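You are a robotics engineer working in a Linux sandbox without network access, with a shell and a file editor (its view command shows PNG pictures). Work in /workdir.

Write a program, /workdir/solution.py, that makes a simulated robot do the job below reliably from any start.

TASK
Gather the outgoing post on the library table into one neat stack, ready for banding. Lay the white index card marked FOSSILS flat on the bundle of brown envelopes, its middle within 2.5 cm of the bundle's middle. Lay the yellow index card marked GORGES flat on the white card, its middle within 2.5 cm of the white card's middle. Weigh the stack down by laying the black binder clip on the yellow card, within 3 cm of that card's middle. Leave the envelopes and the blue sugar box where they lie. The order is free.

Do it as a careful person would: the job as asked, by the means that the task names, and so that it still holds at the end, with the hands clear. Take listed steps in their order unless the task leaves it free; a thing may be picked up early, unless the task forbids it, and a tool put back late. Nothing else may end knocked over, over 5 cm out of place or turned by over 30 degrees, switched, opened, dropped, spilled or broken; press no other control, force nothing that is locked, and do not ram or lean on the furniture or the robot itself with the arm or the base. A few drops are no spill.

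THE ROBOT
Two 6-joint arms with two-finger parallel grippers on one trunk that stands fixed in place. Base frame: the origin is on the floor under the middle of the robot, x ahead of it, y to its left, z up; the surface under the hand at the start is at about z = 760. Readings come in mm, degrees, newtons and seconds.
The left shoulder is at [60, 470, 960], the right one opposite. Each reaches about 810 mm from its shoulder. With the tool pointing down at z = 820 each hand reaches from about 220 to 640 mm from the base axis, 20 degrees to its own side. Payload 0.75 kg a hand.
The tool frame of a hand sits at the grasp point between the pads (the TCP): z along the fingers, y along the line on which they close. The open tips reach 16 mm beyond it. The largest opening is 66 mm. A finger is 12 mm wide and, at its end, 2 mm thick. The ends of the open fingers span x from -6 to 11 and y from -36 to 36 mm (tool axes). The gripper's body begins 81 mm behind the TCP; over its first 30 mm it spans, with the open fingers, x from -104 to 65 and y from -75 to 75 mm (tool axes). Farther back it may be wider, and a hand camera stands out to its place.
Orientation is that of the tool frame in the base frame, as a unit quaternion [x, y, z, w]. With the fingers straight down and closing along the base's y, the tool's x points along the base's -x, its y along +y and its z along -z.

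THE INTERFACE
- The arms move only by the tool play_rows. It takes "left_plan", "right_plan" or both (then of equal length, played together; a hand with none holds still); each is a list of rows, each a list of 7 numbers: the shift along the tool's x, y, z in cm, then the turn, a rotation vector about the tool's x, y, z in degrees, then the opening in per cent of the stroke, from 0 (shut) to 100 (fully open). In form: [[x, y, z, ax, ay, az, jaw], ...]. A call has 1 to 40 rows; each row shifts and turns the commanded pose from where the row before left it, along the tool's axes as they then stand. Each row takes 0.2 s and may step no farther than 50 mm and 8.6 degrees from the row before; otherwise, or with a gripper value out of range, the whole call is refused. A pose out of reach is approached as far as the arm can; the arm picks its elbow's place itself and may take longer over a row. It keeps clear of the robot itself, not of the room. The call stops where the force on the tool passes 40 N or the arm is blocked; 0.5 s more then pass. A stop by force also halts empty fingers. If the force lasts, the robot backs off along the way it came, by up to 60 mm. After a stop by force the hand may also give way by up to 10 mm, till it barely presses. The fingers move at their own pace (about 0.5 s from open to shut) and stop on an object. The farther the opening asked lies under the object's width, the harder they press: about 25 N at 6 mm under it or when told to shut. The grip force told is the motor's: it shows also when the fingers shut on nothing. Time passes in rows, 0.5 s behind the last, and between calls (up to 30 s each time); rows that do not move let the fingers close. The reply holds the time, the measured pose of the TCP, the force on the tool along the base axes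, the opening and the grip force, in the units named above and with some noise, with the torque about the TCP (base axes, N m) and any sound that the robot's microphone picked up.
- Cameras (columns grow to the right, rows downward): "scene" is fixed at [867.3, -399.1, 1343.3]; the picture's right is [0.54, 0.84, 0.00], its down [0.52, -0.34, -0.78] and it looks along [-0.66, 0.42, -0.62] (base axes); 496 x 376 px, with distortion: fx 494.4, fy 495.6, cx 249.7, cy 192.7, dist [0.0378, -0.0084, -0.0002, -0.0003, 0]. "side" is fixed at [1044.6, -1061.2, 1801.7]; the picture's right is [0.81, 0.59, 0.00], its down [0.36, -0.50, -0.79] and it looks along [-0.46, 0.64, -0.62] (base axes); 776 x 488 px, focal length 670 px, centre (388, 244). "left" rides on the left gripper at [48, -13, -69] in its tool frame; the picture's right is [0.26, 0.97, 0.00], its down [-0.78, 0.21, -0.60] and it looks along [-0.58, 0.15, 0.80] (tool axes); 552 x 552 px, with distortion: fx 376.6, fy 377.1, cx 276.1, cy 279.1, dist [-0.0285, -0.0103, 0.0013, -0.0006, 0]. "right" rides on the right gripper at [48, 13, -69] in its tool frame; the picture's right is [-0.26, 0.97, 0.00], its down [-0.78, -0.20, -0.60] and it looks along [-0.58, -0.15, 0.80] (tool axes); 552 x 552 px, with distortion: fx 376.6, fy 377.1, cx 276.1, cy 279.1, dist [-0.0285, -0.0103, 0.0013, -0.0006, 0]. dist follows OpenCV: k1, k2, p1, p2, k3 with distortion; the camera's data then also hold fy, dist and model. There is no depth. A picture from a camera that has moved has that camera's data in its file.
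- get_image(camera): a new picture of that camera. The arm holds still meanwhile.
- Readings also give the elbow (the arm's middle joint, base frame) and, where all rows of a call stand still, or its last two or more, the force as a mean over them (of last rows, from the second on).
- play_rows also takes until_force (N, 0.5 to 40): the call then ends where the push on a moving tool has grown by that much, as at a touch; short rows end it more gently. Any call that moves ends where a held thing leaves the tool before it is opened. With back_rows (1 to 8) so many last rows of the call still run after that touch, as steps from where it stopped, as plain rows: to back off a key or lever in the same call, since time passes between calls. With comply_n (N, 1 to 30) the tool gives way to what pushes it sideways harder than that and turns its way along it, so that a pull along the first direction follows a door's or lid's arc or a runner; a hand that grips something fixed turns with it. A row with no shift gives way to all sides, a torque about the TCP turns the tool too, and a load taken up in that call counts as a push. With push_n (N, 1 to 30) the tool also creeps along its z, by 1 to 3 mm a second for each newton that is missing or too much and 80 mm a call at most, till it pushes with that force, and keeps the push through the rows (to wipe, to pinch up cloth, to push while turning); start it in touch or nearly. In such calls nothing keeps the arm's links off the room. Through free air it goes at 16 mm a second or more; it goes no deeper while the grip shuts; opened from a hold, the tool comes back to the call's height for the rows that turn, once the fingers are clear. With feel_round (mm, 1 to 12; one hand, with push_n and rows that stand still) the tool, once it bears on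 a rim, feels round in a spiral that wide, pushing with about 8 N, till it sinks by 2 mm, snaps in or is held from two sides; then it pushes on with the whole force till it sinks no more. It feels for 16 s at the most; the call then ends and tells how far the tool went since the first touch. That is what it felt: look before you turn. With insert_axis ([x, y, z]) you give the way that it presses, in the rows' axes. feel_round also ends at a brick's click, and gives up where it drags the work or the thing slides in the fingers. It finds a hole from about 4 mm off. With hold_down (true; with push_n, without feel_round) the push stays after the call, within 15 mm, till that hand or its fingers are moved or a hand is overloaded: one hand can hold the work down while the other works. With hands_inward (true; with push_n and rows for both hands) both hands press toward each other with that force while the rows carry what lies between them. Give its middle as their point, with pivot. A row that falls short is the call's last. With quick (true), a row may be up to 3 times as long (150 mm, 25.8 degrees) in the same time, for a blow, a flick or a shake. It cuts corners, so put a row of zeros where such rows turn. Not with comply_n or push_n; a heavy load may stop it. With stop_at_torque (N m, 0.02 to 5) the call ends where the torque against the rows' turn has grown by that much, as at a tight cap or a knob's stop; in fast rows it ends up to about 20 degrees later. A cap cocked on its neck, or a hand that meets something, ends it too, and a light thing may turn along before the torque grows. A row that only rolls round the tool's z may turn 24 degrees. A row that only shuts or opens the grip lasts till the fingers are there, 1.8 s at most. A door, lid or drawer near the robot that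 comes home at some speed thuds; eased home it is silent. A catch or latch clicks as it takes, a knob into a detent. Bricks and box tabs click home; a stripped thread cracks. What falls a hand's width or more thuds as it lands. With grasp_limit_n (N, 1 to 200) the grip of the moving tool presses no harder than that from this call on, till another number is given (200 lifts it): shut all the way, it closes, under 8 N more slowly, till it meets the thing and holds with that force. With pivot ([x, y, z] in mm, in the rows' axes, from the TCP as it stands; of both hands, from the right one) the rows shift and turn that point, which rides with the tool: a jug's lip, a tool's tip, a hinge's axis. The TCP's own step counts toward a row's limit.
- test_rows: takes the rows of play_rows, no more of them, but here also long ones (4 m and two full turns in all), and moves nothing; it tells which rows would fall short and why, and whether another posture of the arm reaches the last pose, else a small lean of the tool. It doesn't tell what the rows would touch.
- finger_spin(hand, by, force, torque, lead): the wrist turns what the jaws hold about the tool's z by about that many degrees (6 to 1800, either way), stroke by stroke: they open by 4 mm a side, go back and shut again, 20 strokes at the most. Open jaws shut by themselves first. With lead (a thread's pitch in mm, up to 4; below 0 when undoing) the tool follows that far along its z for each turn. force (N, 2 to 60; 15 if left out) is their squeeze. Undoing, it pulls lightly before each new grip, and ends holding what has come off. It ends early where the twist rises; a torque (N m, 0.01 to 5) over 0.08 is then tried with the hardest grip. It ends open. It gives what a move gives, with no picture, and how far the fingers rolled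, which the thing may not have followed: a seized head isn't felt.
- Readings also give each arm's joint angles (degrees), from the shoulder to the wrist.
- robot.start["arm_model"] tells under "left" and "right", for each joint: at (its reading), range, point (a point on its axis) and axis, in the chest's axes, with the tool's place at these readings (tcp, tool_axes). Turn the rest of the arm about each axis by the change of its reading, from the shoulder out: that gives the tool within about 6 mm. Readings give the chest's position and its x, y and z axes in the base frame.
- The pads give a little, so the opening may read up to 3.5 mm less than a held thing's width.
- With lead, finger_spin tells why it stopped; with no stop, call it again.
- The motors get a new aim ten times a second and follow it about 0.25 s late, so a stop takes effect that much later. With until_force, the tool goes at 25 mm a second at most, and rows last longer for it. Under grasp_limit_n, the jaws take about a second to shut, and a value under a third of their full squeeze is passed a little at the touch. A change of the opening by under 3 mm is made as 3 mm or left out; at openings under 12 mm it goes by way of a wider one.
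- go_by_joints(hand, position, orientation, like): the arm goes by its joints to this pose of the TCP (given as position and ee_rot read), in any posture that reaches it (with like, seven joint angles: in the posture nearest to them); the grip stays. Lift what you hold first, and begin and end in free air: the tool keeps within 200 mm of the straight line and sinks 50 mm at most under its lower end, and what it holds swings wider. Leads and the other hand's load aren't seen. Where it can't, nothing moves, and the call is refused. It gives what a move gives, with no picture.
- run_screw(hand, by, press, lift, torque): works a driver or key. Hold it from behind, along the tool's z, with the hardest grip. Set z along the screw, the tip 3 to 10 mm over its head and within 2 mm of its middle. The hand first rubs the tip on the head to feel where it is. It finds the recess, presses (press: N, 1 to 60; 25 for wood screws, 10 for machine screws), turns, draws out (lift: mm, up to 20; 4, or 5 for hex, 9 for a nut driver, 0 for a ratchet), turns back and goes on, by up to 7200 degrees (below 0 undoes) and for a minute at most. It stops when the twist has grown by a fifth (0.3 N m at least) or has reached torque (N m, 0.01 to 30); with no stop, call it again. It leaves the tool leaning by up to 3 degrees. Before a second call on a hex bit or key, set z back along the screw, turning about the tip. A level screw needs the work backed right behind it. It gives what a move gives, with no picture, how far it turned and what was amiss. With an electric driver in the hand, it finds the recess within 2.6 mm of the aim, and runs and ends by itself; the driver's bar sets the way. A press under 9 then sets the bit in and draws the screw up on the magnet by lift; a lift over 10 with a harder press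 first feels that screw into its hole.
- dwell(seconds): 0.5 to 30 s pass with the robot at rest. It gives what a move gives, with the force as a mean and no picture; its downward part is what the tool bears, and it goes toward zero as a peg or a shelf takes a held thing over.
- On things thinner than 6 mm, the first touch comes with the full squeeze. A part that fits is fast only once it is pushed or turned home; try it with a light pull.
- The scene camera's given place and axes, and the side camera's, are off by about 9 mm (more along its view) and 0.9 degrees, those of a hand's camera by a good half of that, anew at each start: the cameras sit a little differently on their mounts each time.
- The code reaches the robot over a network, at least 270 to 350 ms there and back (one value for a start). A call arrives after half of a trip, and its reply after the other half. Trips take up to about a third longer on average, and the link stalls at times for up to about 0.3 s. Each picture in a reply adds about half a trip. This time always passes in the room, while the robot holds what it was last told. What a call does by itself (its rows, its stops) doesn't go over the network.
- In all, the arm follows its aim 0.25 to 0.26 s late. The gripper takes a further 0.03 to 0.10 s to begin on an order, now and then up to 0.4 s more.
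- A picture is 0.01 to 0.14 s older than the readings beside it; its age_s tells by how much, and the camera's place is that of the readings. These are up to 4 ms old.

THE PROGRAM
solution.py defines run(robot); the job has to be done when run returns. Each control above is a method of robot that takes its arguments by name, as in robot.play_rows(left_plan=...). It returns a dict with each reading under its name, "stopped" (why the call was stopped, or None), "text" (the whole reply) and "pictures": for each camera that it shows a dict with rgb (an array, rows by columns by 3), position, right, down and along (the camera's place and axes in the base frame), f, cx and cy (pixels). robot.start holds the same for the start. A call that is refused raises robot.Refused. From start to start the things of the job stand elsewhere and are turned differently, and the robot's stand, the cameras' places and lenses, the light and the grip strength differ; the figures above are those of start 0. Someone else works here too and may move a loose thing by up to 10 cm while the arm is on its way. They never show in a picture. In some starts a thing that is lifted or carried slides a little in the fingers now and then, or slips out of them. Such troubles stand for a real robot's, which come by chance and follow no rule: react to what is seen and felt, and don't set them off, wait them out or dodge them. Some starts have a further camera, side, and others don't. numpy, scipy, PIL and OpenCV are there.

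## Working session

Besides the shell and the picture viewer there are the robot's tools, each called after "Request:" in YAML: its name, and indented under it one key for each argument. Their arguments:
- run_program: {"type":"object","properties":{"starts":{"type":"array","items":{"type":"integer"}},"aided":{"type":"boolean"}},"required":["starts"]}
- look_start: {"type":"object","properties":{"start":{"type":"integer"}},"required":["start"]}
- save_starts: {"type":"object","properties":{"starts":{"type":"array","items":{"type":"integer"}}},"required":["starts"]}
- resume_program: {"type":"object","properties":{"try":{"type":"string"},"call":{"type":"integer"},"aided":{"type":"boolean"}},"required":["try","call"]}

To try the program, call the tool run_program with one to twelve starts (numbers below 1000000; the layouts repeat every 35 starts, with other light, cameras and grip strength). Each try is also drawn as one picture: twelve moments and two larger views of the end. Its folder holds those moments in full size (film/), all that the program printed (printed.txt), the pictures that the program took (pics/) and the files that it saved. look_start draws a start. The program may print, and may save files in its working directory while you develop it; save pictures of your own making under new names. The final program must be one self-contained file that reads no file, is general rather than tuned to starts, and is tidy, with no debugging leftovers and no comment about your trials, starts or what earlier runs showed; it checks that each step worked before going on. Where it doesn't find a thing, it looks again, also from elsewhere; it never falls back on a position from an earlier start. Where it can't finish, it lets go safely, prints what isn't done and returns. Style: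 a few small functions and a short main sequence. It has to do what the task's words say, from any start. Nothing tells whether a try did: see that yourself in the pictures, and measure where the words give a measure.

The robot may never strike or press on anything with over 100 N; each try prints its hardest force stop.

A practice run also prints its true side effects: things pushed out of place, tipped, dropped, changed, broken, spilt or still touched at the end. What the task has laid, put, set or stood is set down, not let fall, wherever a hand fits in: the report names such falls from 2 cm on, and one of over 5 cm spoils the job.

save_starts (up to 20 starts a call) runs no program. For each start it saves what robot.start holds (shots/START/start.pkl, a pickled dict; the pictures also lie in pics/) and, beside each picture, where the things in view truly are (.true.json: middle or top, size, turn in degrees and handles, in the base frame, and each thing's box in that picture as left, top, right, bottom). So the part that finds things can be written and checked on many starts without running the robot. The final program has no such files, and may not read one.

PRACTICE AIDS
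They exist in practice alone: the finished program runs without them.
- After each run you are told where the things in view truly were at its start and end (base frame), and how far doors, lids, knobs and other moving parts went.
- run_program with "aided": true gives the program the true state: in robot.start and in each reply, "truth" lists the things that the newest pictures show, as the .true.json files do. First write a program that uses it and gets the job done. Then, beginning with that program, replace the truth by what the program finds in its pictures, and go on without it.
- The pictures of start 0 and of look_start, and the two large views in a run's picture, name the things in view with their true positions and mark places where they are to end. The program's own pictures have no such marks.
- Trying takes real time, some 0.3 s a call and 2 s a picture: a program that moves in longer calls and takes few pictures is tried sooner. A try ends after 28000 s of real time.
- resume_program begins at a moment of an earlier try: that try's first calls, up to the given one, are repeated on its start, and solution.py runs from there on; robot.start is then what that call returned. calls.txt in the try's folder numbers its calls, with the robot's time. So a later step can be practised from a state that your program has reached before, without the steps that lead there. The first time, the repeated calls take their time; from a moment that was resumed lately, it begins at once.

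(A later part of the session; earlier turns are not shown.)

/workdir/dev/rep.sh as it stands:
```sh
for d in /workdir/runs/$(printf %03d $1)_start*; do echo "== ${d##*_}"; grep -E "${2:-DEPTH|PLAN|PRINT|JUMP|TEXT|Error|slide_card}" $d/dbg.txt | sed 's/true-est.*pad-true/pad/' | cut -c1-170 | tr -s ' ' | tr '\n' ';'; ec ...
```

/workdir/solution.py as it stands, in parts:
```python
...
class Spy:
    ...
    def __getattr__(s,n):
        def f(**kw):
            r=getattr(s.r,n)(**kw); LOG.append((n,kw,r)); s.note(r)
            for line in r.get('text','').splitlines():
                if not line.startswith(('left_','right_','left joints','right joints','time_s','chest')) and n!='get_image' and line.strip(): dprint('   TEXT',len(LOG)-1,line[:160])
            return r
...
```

Request:
run_program:
  starts: [1,5,6,10,11,14]
  aided: true

```text
start 1: the program ran to its end; ended at 126 s after 81 calls; force stops 0; side effects: none; picture: runs/014_start1/film.png
truly, at the start (base frame, mm): index card middle [470.0, 155.0, 815.0], turned 0.0 degrees; bundle of envelopes middle [422.0, -175.0, 767.0], turned -14.0 degrees; index card middle [470.0, 65.0, 815.0], turned 0.0 degrees; binder clip middle [346.0, 29.0, 768.0], turned -139.0 degrees; sugar box middle [483.0, 120.0, 787.0], turned -90.0 degrees; eraser middle [580.0, 340.0, 766.0], turned -90.0 degrees
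truly, at the end (base frame, mm): index card middle [426.0, -175.0, 775.0], turned -15.0 degrees; bundle of envelopes middle [422.0, -175.0, 767.0], turned -14.0 degrees; index card middle [424.0, -176.0, 778.0], turned -14.0 degrees; binder clip middle [434.0, -185.0, 787.0], turned -139.0 degrees; sugar box middle [483.0, 120.0, 787.0], turned -90.0 degrees; mug middle [640.0, -410.0, 807.0], turned -70.0 degrees; kitchen scale tare button middle [744.0, -115.0, 779.0], slid to -0.0 (shut 0.0, open 2.0); milk jug middle [800.0, -260.0, 810.0], turned 90.0 degrees; teaspoon middle [540.0, -520.0, 767.0], turned -85.0 degrees; eraser middle [580.0, 340.0, 766.0], turned -90.0 degrees; kitchen scale middle [830.0, -60.0, 769.0], turned -90.0 degrees; kettle switch middle [767.0, -431.0, 798.0], turned to 0.0 degrees (shut 0.0, open 14.0)
truly, parts that move: kitchen scale tare button slides from 0 (shut) to 2 (open) mm: -0 at the start, -0 to -0 on the way, -0 at the end; kettle switch turns from 0 (shut) to 14 (open) degrees: 0 at the start, 0 to 0 on the way, 0 at the end

start 5: the program ran to its end; ended at 221 s after 172 calls; force stops 0; side effects: none; picture: runs/014_start5/film.png
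truly, at the start (base frame, mm): index card middle [420.0, 205.0, 815.0], turned 0.0 degrees; bundle of envelopes middle [385.0, -149.0, 767.0], turned -172.0 degrees; index card middle [420.0, 115.0, 815.0], turned 0.0 degrees; binder clip middle [355.0, 10.0, 768.0], turned 30.0 degrees; sugar box middle [433.0, 170.0, 787.0], turned -90.0 degrees; mug middle [590.0, -260.0, 807.0], turned -70.0 degrees; eraser middle [530.0, 390.0, 766.0], turned -90.0 degrees; teaspoon middle [490.0, -370.0, 767.0], turned -85.0 degrees; kitchen scale tare button middle [694.0, 35.0, 779.0], slid to -0.0 (shut 0.0, open 2.0); milk jug middle [750.0, -110.0, 810.0], turned 90.0 degrees
truly, at the end (base frame, mm): index card middle [364.0, -138.0, 775.0], turned 6.0 degrees; bundle of envelopes middle [385.0, -149.0, 767.0], turned -172.0 degrees; index card middle [386.0, -149.0, 778.0], turned 7.0 degrees; binder clip middle [379.0, -135.0, 787.0], turned 30.0 degrees; mug middle [590.0, -260.0, 807.0], turned -70.0 degrees; teaspoon middle [490.0, -370.0, 767.0], turned -85.0 degrees; sugar box middle [433.0, 170.0, 787.0], turned -90.0 degrees; mug middle [640.0, -400.0, 807.0], turned -120.0 degrees; kettle switch middle [717.0, -281.0, 798.0], turned to 0.0 degrees (shut 0.0, open 14.0); kitchen scale tare button middle [694.0, 35.0, 779.0], slid to -0.0 (shut 0.0, open 2.0); milk jug middle [750.0, -110.0, 810.0], turned 90.0 degrees; eraser middle [530.0, 390.0, 766.0], turned -90.0 degrees
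truly, parts that move: kitchen scale tare button slides from 0 (shut) to 2 (open) mm: -0 at the start, -0 to -0 on the way, -0 at the end; kettle switch turns from 0 (shut) to 14 (open) degrees: 0 at the start, 0 to 0 on the way, 0 at the end; kettle lid turns from 0 (shut) to 82 (open) degrees: -0 at the start, -0 to -0 on the way, -0 at the end
Trouble: the yellow card is not where it was
Trouble: the yellow card is not where it was
Trouble: the yellow card is not where it was
Trouble: the yellow card is not where it was
Trouble: the yellow card is not where it was
Trouble: the yellow card is not where it was
Trouble: the yellow card is not where it was
Trouble: the yellow card is not where it was
Trouble: the yellow card is not where it was
Trouble: the yellow card is not where it was

start 6: the program ran to its end; ended at 157 s after 105 calls; force stops 1, the hardest at 40 N; side effects: none; picture: runs/014_start6/film.png
truly, at the start (base frame, mm): index card middle [470.0, 75.0, 815.0], turned 0.0 degrees; bundle of envelopes middle [370.0, -211.0, 767.0], turned 67.0 degrees; index card middle [470.0, -15.0, 815.0], turned 0.0 degrees; binder clip middle [274.0, 52.0, 768.0], turned 20.0 degrees; sugar box middle [483.0, 40.0, 787.0], turned -90.0 degrees; mug middle [640.0, -310.0, 807.0], turned -70.0 degrees; eraser middle [580.0, 260.0, 766.0], turned -90.0 degrees; teaspoon middle [540.0, -420.0, 767.0], turned -85.0 degrees; middle table drawer middle [411.0, -50.0, 653.0], slid to 0.0 (shut 0.0, open 281.0); mug middle [690.0, -450.0, 807.0], turned -120.0 degrees; kettle switch middle [767.0, -331.0, 798.0], turned to 0.0 degrees (shut 0.0, open 14.0); milk jug middle [800.0, -160.0, 810.0], turned 90.0 degrees; kitchen scale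 tare button middle [744.0, -15.0, 779.0], slid to -0.0 (shut 0.0, open 2.0); ink pad middle [800.0, 230.0, 768.0], turned -90.0 degrees
truly, at the end (base frame, mm): index card middle [371.0, -214.0, 775.0], turned 67.0 degrees; bundle of envelopes middle [370.0, -211.0, 767.0], turned 67.0 degrees; index card middle [371.0, -217.0, 778.0], turned 66.0 degrees; binder clip middle [360.0, -206.0, 787.0], turned 38.0 degrees; middle table drawer middle [411.0, -50.0, 653.0], slid to 0.0 (shut 0.0, open 281.0); mug middle [640.0, -310.0, 807.0], turned -70.0 degrees; sugar box middle [483.0, 40.0, 787.0], turned -90.0 degrees; teaspoon middle [540.0, -420.0, 767.0], turned -85.0 degrees; mug middle [690.0, -450.0, 807.0], turned -120.0 degrees; kettle switch middle [767.0, -331.0, 798.0], turned to 0.0 degrees (shut 0.0, open 14.0); right table drawer middle [411.0, -583.0, 653.0], slid to 0.0 (shut 0.0, open 281.0); kitchen scale tare button middle [744.0, -15.0, 779.0], slid to -0.0 (shut 0.0, open 2.0); milk jug middle [800.0, -160.0, 810.0], turned 90.0 degrees; eraser middle [580.0, 260.0, 766.0], turned -90.0 degrees
truly, parts that move: middle table drawer slides from 0 (shut) to 281 (open) mm: 0 at the start, 0 to 0 on the way, 0 at the end; kettle switch turns from 0 (shut) to 14 (open) degrees: 0 at the start, 0 to 0 on the way, 0 at the end; kitchen scale tare button slides from 0 (shut) to 2 (open) mm: -0 at the start, -0 to -0 on the way, -0 at the end; right table drawer slides from 0 (shut) to 281 (open) mm: 0 at the start, 0 to 0 on the way, 0 at the end
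Trouble: stopped (left hand): the force on the tool passed its limit at 40 N (the readings are from after the stop); the commanded pose is now the measured one
Trouble: the clip is not where it was

start 10: the program ran to its end; ended at 129 s after 82 calls; force stops 0; side effects: card was dropped, not set down; index card was let fall 10 cm into its place; picture: runs/014_start10/film.png
truly, at the start (base frame, mm): index card middle [470.0, 69.0, 815.0], turned 0.0 degrees; bundle of envelopes middle [385.0, -155.0, 767.0], turned -162.0 degrees; index card middle [470.0, -21.0, 815.0], turned 0.0 degrees; binder clip middle [379.0, 47.0, 768.0], turned 91.0 degrees; sugar box middle [483.0, 34.0, 787.0], turned -90.0 degrees; eraser middle [580.0, 254.0, 766.0], turned -90.0 degrees; mug middle [640.0, -360.0, 807.0], turned -70.0 degrees
truly, at the end (base frame, mm): index card middle [378.0, -154.0, 775.0], turned 19.0 degrees; bundle of envelopes middle [385.0, -155.0, 767.0], turned -162.0 degrees; index card middle [377.0, -155.0, 778.0], turned 20.0 degrees; binder clip middle [363.0, -156.0, 787.0], turned 91.0 degrees; sugar box middle [483.0, 34.0, 787.0], turned -90.0 degrees; mug middle [640.0, -360.0, 807.0], turned -70.0 degrees; teaspoon middle [540.0, -470.0, 767.0], turned -85.0 degrees; kitchen scale tare button middle [744.0, -65.0, 779.0], slid to -0.0 (shut 0.0, open 2.0); eraser middle [580.0, 254.0, 766.0], turned -90.0 degrees
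truly, parts that move: kitchen scale tare button slides from 0 (shut) to 2 (open) mm: -0 at the start, -0 to -0 on the way, -0 at the end
Trouble: injected slip
Trouble: the clip is not where it was

start 11: the program ran to its end; ended at 183 s after 115 calls; force stops 0; side effects: none; picture: runs/014_start11/film.png
truly, at the start (base frame, mm): index card middle [420.0, 194.0, 815.0], turned 0.0 degrees; bundle of envelopes middle [361.0, -136.0, 767.0], turned -125.0 degrees; index card middle [420.0, 104.0, 815.0], turned 0.0 degrees; binder clip middle [242.0, 80.0, 768.0], turned 54.0 degrees; sugar box middle [433.0, 159.0, 787.0], turned -90.0 degrees; eraser middle [530.0, 379.0, 766.0], turned -90.0 degrees; kitchen scale tare button middle [694.0, -65.0, 779.0], slid to -0.0 (shut 0.0, open 2.0); mug middle [590.0, -360.0, 807.0], turned -70.0 degrees
truly, at the end (base frame, mm): index card middle [359.0, -138.0, 775.0], turned 55.0 degrees; bundle of envelopes middle [361.0, -136.0, 767.0], turned -125.0 degrees; index card middle [359.0, -137.0, 778.0], turned 57.0 degrees; binder clip middle [343.0, -132.0, 787.0], turned 65.0 degrees; sugar box middle [433.0, 159.0, 787.0], turned -90.0 degrees; mug middle [590.0, -360.0, 807.0], turned -70.0 degrees; kitchen scale tare button middle [694.0, -65.0, 779.0], slid to -0.0 (shut 0.0, open 2.0); eraser middle [530.0, 379.0, 766.0], turned -90.0 degrees; teaspoon middle [490.0, -470.0, 767.0], turned -85.0 degrees; milk jug middle [750.0, -210.0, 810.0], turned 90.0 degrees; book middle [570.0, 560.0, 775.0], turned 38.0 degrees; kettle switch middle [717.0, -381.0, 798.0], turned to 0.0 degrees (shut 0.0, open 14.0)
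truly, parts that move: kitchen scale tare button slides from 0 (shut) to 2 (open) mm: -0 at the start, -0 to -0 on the way, -0 at the end; kettle switch turns from 0 (shut) to 14 (open) degrees: 0 at the start, 0 to 0 on the way, 0 at the end
Trouble: injected slip
Trouble: the clip is not where it was

start 14: the program ran to its end; ended at 135 s after 83 calls; force stops 0; side effects: binder clip tipped; binder clip was dropped, not set down; picture: runs/014_start14/film.png
truly, at the start (base frame, mm): index card middle [470.0, 8.0, 815.0], turned 0.0 degrees; bundle of envelopes middle [473.0, -213.0, 767.0], turned 5.0 degrees; index card middle [470.0, -82.0, 815.0], turned 0.0 degrees; binder clip middle [373.0, -45.0, 768.0], turned -26.0 degrees; sugar box middle [483.0, -27.0, 787.0], turned -90.0 degrees; eraser middle [580.0, 193.0, 766.0], turned -90.0 degrees; mug middle [640.0, -460.0, 807.0], turned -70.0 degrees; kitchen scale tare button middle [744.0, -165.0, 779.0], slid to -0.0 (shut 0.0, open 2.0)
truly, at the end (base frame, mm): index card middle [472.0, -215.0, 775.0], turned 6.0 degrees; bundle of envelopes middle [473.0, -213.0, 767.0], turned 5.0 degrees; index card middle [471.0, -217.0, 778.0], turned 6.0 degrees; binder clip middle [446.0, -129.0, 785.0], turned -87.0 degrees; sugar box middle [483.0, -27.0, 787.0], turned -90.0 degrees; kitchen scale tare button middle [744.0, -165.0, 779.0], slid to -0.0 (shut 0.0, open 2.0); eraser middle [580.0, 193.0, 766.0], turned -90.0 degrees; mug middle [640.0, -460.0, 807.0], turned -70.0 degrees; book middle [620.0, 460.0, 775.0], turned 38.0 degrees
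truly, parts that move: kitchen scale tare button slides from 0 (shut) to 2 (open) mm: -0 at the start, -0 to -0 on the way, -0 at the end; kettle switch turns from 0 (shut) to 14 (open) degrees: 0 at the start, 0 to 0 on the way, 0 at the end
Trouble: the clip cannot be set down
Trouble: injected slip
Trouble: no arm can take the clip and set it down
Trouble: no arm can take the clip and set it down
Trouble: no arm can take the clip and set it down
Trouble: no arm can take the clip and set it down
Trouble: no arm can take the clip and set it down
Trouble: no arm can take the clip and set it down
Trouble: no arm can take the clip and set it down
Trouble: no arm can take the clip and set it down
Trouble: no arm can take the clip and set it down
Trouble: no arm can take the clip and set it down
Not in place: the clip
```

```bash
cd /workdir/dev; sh rep.sh 14
```

```text
== start1
PRINT FAULT ['white_off']; PLAN r -1 (35, 0, 24) (0, 30) oh 19; DEPTH 16 2.0;> slide_card white; PLAN r -1 (35, 0, 24) (0, 30) oh 17; DEPTH 12 2.0; PLAN r [ 0. 0. -1.] 100;PRINT The stack is complete.;
== start10
PRINT FAULT ['drop_hover']; PLAN r -1 (35, 0, 24) (0, 30) oh 19;PRINT Trouble: injected slip;> slide_card white; PLAN r -1 (35, 0, 24) (0, 30) oh 19; DEPTH 16 1.8; PLAN r [ 0. 0.5 -0.9] 100;PRINT Trouble: the clip is not where it was; PLAN r [ 0. 0.3 -1. ] 100;PRINT The stack is complete.;
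== start11
PRINT FAULT ['drop_box']; PLAN r -1 (35, 0, 34) (0, 30) oh 19;PRINT Trouble: injected slip; JUMP scene yellow (419,109,816;11); PLAN r -1 (25, 0, 24) (0, 30) oh 15; DEPTH 11 1.9; JUMP scene yellow (425,109,815;11);> slide_card yellow; PLAN r -1 (35, 0, 24) (0, 30) oh 15; DEPTH 10 1.9; PLAN r [ 0. 0. -1.] 100;PRINT Trouble: the clip is not where it was; PLAN r [ 0.2 0. -1. ] 64; JUMP left clip (356,-143,794;16);PRINT The stack is complete.;
== start14
PRINT FAULT ['drop_clip']; PLAN r -1 (35, 0, 24) (0, 30) oh 19; DEPTH 17 2.2; PLAN r -1 (35, 0, 24) (0, 30) oh 18; DEPTH 14 1.8; PLAN r [-0. -0. -1.] 100;PRINT Trouble: the clip cannot be set down; PLAN r [ 0. 0. -1.] 100;PRINT Trouble: injected slip;PRINT Trouble: no arm can take the clip and set it down;PRINT Trouble: no arm can take the clip and set it down;PRINT Trouble: no arm can take the clip and set it down;PRINT Trouble: no arm can take the clip and set it down;PRINT Trouble: no arm can take the clip and set it down;PRINT Trouble: no arm can take the clip and set it down;PRINT Trouble: no arm can take the clip and set it down;PRINT Trouble: no arm can take the clip and set it down;PRINT Trouble: no arm can take the clip and set it down;PRINT Trouble: no arm can take the clip and set it down;PRINT Not in place: the clip;
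== start5
PRINT FAULT ['yellow_off']; PLAN r -1 (40, 0, 24) (0, 30) oh 19; DEPTH 15 1.7; PLAN r -1 (35, 0, 24) (0, 30) oh 20; DEPTH 14 1.7;> slide_card yellow;PRINT Trouble: the yellow card is not where it was;> slide_card yellow;PRINT Trouble: the yellow card is not where it was;> slide_card yellow;PRINT Trouble: the yellow card is not where it was;> slide_card yellow;PRINT Trouble: the yellow card is not where it was;> slide_card yellow;PRINT Trouble: the yellow card is not where it was;> slide_card yellow;PRINT Trouble: the yellow card is not where it was;> slide_card yellow;PRINT Trouble: the yellow card is not where it was;> slide_card yellow;PRINT Trouble: the yellow card is not where it was;> slide_card yellow;PRINT Trouble: the yellow card is not where it was;> slide_card yellow;PRINT Trouble: the yellow card is not where it was;> slide_card yellow; PLAN r [ 0. 0. -1.] 100;PRINT The stack is complete.;
== start6
PRINT FAULT ['pushed'];> slide_card white;> slide_card white; TEXT 14 stops so far: 1, the hardest at 40 N; TEXT 14 stopped (left hand): the force on the tool passed its limit at 40 N (the readings are from after the stop); the commanded pose is now the measured one;PRINT Trouble: stopped (left hand): the force on the tool passed its limit at 40 N (the readings are from after the stop); the commanded pose is now the measured one;> slide_card white; TEXT 19 stops so far: 1, the hardest at 40 N; TEXT 21 stops so far: 1, the hardest at 40 N; TEXT 23 stops so far: 1, the hardest at 40 N; TEXT 24 stops so far: 1, the hardest at 40 N; PLAN r -1 (35, 0, 24) (0, 30) oh 15; TEXT 29 stops so far: 1, the hardest at 40 N; TEXT 30 stops so far: 1, the hardest at 40 N; TEXT 32 stops so far: 1, the hardest at 40 N; TEXT 34 stops so far: 1, the hardest at 40 N; TEXT 35 stops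 so far: 1, the hardest at 40 N; TEXT 36 stops so far: 1, the hardest at 40 N; TEXT 37 stops so far: 1, the hardest at 40 N; TEXT 41 stops so far: 1, the hardest at 40 N; TEXT 42 stops so far: 1, the hardest at 40 N; TEXT 43 stops so far: 1, the hardest at 40 N; TEXT 47 stops so far: 1, the hardest at 40 N; DEPTH 13 1.7; TEXT 48 stops so far: 1, the hardest at 40 N; TEXT 49 stops so far: 1, the hardest at 40 N; TEXT 50 stops so far: 1, the hardest at 40 N; PLAN r -1 (35, 0, 24) (0, 30) oh 18; TEXT 55 stops so far: 1, the hardest at 40 N; TEXT 57 stops so far: 1, the hardest at 40 N; TEXT 58 stops so far: 1, the hardest at 40 N; TEXT 60 stops so far: 1, the hardest at 40 N; TEXT 61 stops so far: 1, the hardest at 40 N; TEXT 62 stops so far: 1, the hardest at 40 N; TEXT 63 stops so far: 1, the hardest at 40 N; TEXT 67 stops so far: 1, the hardest at 40 N; TEXT 71 stops so far: 1, the hardest at 40 N; DEPTH 15 1.9; TEXT 72 stops so far: 1, the hardest at 40 N; TEXT 73 stops so far: 1, the hardest at 40 N; TEXT 74 stops so far: 1, the hardest at 40 N; PLAN r [ 0. 0. -1.] 100; TEXT 79 stops so far: 1, the hardest at 40 N; TEXT 81 stops so far: 1, the hardest at 40 N;PRINT Trouble: the clip is not where it was; TEXT 83 stops so far: 1, the hardest at 40 N; PLAN r [ 0. 0. -1.] 100; TEXT 88 stops so far: 1, the hardest at 40 N; TEXT 90 stops so far: 1, the hardest at 40 N; TEXT 92 stops so far: 1, the hardest at 40 N; TEXT 93 stops so far: 1, the hardest at 40 N; TEXT 94 stops so far: 1, the hardest at 40 N; TEXT 95 stops so far: 1, the hardest at 40 N; TEXT 98 stops so far: 1, the hardest at 40 N; TEXT 99 stops so far: 1, the hardest at 40 N; TEXT 100 stops so far: 1, the hardest at 40 N; TEXT 101 stops so far: 1, the hardest at 40 N;PRINT The stack is complete.;
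```

```bash
cd /workdir/runs; sed -i "s/if not line.startswith(('left_',/if not line.startswith(('stops so far','left_',/" ../dev/dbg.py
echo ==6; grep -v 'stops so far' 014_start6/dbg.txt | sed -n '/FAULT/,/> plan_card/p' | cut -c1-190 | tail -n +14 | head -42; echo ==5; sed -n '/> slide_card/,$p' 014_start5/dbg.txt | cut -c1-190 | head -9;  echo ==14; sed -n '/> plan_clip/,$p' 014_start14/dbg.txt | cut -c1-190 | head -14; for s in 6 10 11; do echo clip $s; grep 'TRUE binder' 014_start$s/dbg.txt | head -4; done
```

```text
==6
  look#0 sc.bo6 si.bo1 le.bo2 | bo(475,38,814;1) | dTCP
> find white
> slide_card white
  travel#1 right [ 300.9 -399.8 1078.3] err[ 0.9  0.2 -1.7 -0.5  0.4 -0.2] q[  6 -25 112  13  87 -64]
  travel#2 left [463.3  78.9 902.8] err[-1.7  1.2 -4.3  0.5  0.4 -0.2] q[ 43  48  44   0  88 134]
  look#3 le.wh8 le.bo3 | bo(479,34,814;0) wh(468,71,815;1) | dTCP r[ 0.8 -2.1 -0.1] l[ 3.8  1.  -1.6]
  reach#6 left [468.6  74.  866.4] err[ 0.6 -0.7  4.2 -0.5 -0.3  0. ] q[ 43  50  46   0  84 135]
  look#7 le.wh6 le.bo2 | bo(480,33,814;1) wh(469,70,816;1) | dTCP l[-0.8  0.2  1.3]
  reach#8 left [467.9  73.3 840.6] err[-0.5 -0.8  1.4  0.1 -0.2 -0.4] q[ 43  53  46   0  82 135]
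      TRUE index card [480  78 815] -6 tilt 0
> find white
  look#13 sc.bu9 sc.ye9 sc.wh3 sc.bo4 si.bu9 si.ye9 si.wh7 si.bo2 ri.bu9 ri.ye9 ri.wh7 ri.bo1 le.wh8 le.bo2 | bo(478,29,814;1) bu(371,-221,774;68) wh(477,68,815;-5) ye(468,-24,816;1) | dTCP 
> find white
> slide_card white
   TEXT 14 stopped (left hand): the force on the tool passed its limit at 40 N (the readings are from after the stop); the commanded pose is now the measured one
PRINT Trouble: stopped (left hand): the force on the tool passed its limit at 40 N (the readings are from after the stop); the commanded pose is now the measured one
> find white
  look#18 sc.bu9 sc.ye9 sc.wh4 sc.bo4 si.bu9 si.ye9 si.wh7 si.bo2 ri.bu9 ri.ye9 ri.wh7 ri.bo1 le.wh8 le.bo2 | bo(479,29,814;1) bu(371,-221,773;68) wh(478,69,815;-5) ye(469,-24,816;1) | dTCP
> slide_card white
  travel#19 left [477.9  73.4 906.4] err[-0.   0.9 -0.6  0.2  0.1 -0.1] q[ 42  54  31   0  96 128]
  look#20 le.wh7 le.bo1 | bo(479,29,814;1) wh(478,69,815;-5) | dTCP
  reach#21 left [478.1  72.7 861.9] err[ 0.1  0.1 -0.1 -0.1 -0.   0. ] q[ 42  54  40   0  87 128]
  look#22 le.wh6 le.bo1 | bo(479,29,814;1) wh(478,68,815;-5) | dTCP
  reach#23 left [478.4  72.7 837.4] err[ 0.4  0.2 -1.8 -0.1 -0.1 -0. ] q[ 42  55  42   0  83 128]
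      TRUE index card [474  77 815] -3 tilt 0
> find white
  look#28 sc.bu9 sc.ye9 sc.wh5 sc.bo6 si.bu9 si.ye7 si.wh7 si.bo2 ri.bu9 ri.ye9 ri.wh8 ri.bo1 le.wh8 le.bo1 | bo(479,29,814;1) bu(372,-221,773;68) wh(472,68,815;-2) ye(469,-23,816;1) | dTCP
> find white
> plan_card white bundle
==5
> slide_card yellow
  travel#56 right [ 396.9 -158.7  868.3] err[-1.4 -1.1 -2.4 -0.1  0.2 -0.1] q[ 42  27  88   0  63 -57]
  look#57 ri.ye9 ri.bo3 | bo(431,164,814;-2) ye(400,-161,779;8) | dTCP r[-2.  -0.1 -1.2]
  reach#58 right [ 399.  -158.4  824.2] err[-0.3 -1.1 -1.5 -0.2  0.1  0.2] q[ 42  31  90   0  56 -57]
  look#59 ri.bo1 | bo(431,164,814;-2) | dTCP
PRINT Trouble: the yellow card is not where it was
> find yellow
  look#64 sc.bu7 sc.ye9 sc.wh5 sc.bo6 si.bu6 si.ye9 si.bo5 ri.bu8 ri.ye9 ri.bo5 le.bu7 le.ye9 le.bo5 | bo(430,164,814;-2) bu(379,-151,773;7) wh(376,-151,777;7) ye(399,-162,779;8) | dTCP
> slide_card yellow
==14
> plan_clip yellow
  PLAN r [-0. -0. -1.] 100
  travel#51 right [362.2 -67.4 851.2] err[-0.3 -2.3 -4.3 -0.4  0.3 -0. ] q[ 51  36  75   4  68 162]
  look#52 ri.cl8 | cl(366,-62,777;-26) | dTCP
  reach#54 right [363.8 -65.3 808.3] err[ 0.   0.1 -2.2 -0.1 -0.   0.1] q[ 51  40  77   4  62 172]
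  look#55 ri.cl6 | cl(365,-61,777;-27) | dTCP
  reach#56 right [363.1 -64.9 780.7] err[-0.3 -0.2  0.3  0.   0.1  0.3] q[ 51  43  78   4  58 172]
      TRUE binder clip [372 -45 768] -27 tilt 0
  grip#57 right 0 gap 31.0 at [362.9 -64.8 780.3]
      TRUE binder clip [372 -47 842] -27 tilt 0
PRINT Trouble: the clip cannot be set down
      TRUE binder clip [371 -48 769] -27 tilt 0
  grip#60 right 100 gap 65.9 at [361.3 -68.4 779.8]
> find clip
clip 6
      TRUE binder clip [274  52 768] 20 tilt 0
      TRUE binder clip [338 -19 768] 38 tilt 0
      TRUE binder clip [337 -19 768] 38 tilt 0
      TRUE binder clip [336 -20 841] 38 tilt 0
clip 10
      TRUE binder clip [379  47 768] 91 tilt 0
      TRUE binder clip [381  46 769] 91 tilt 0
      TRUE binder clip [382  46 847] 91 tilt 1
      TRUE binder clip [ 363 -153  855] 91 tilt 1
clip 11
      TRUE binder clip [242  80 768] 54 tilt 0
      TRUE binder clip [273 134 768] 66 tilt 0
      TRUE binder clip [274 135 768] 66 tilt 0
      TRUE binder clip [274 134 840] 66 tilt 0
```

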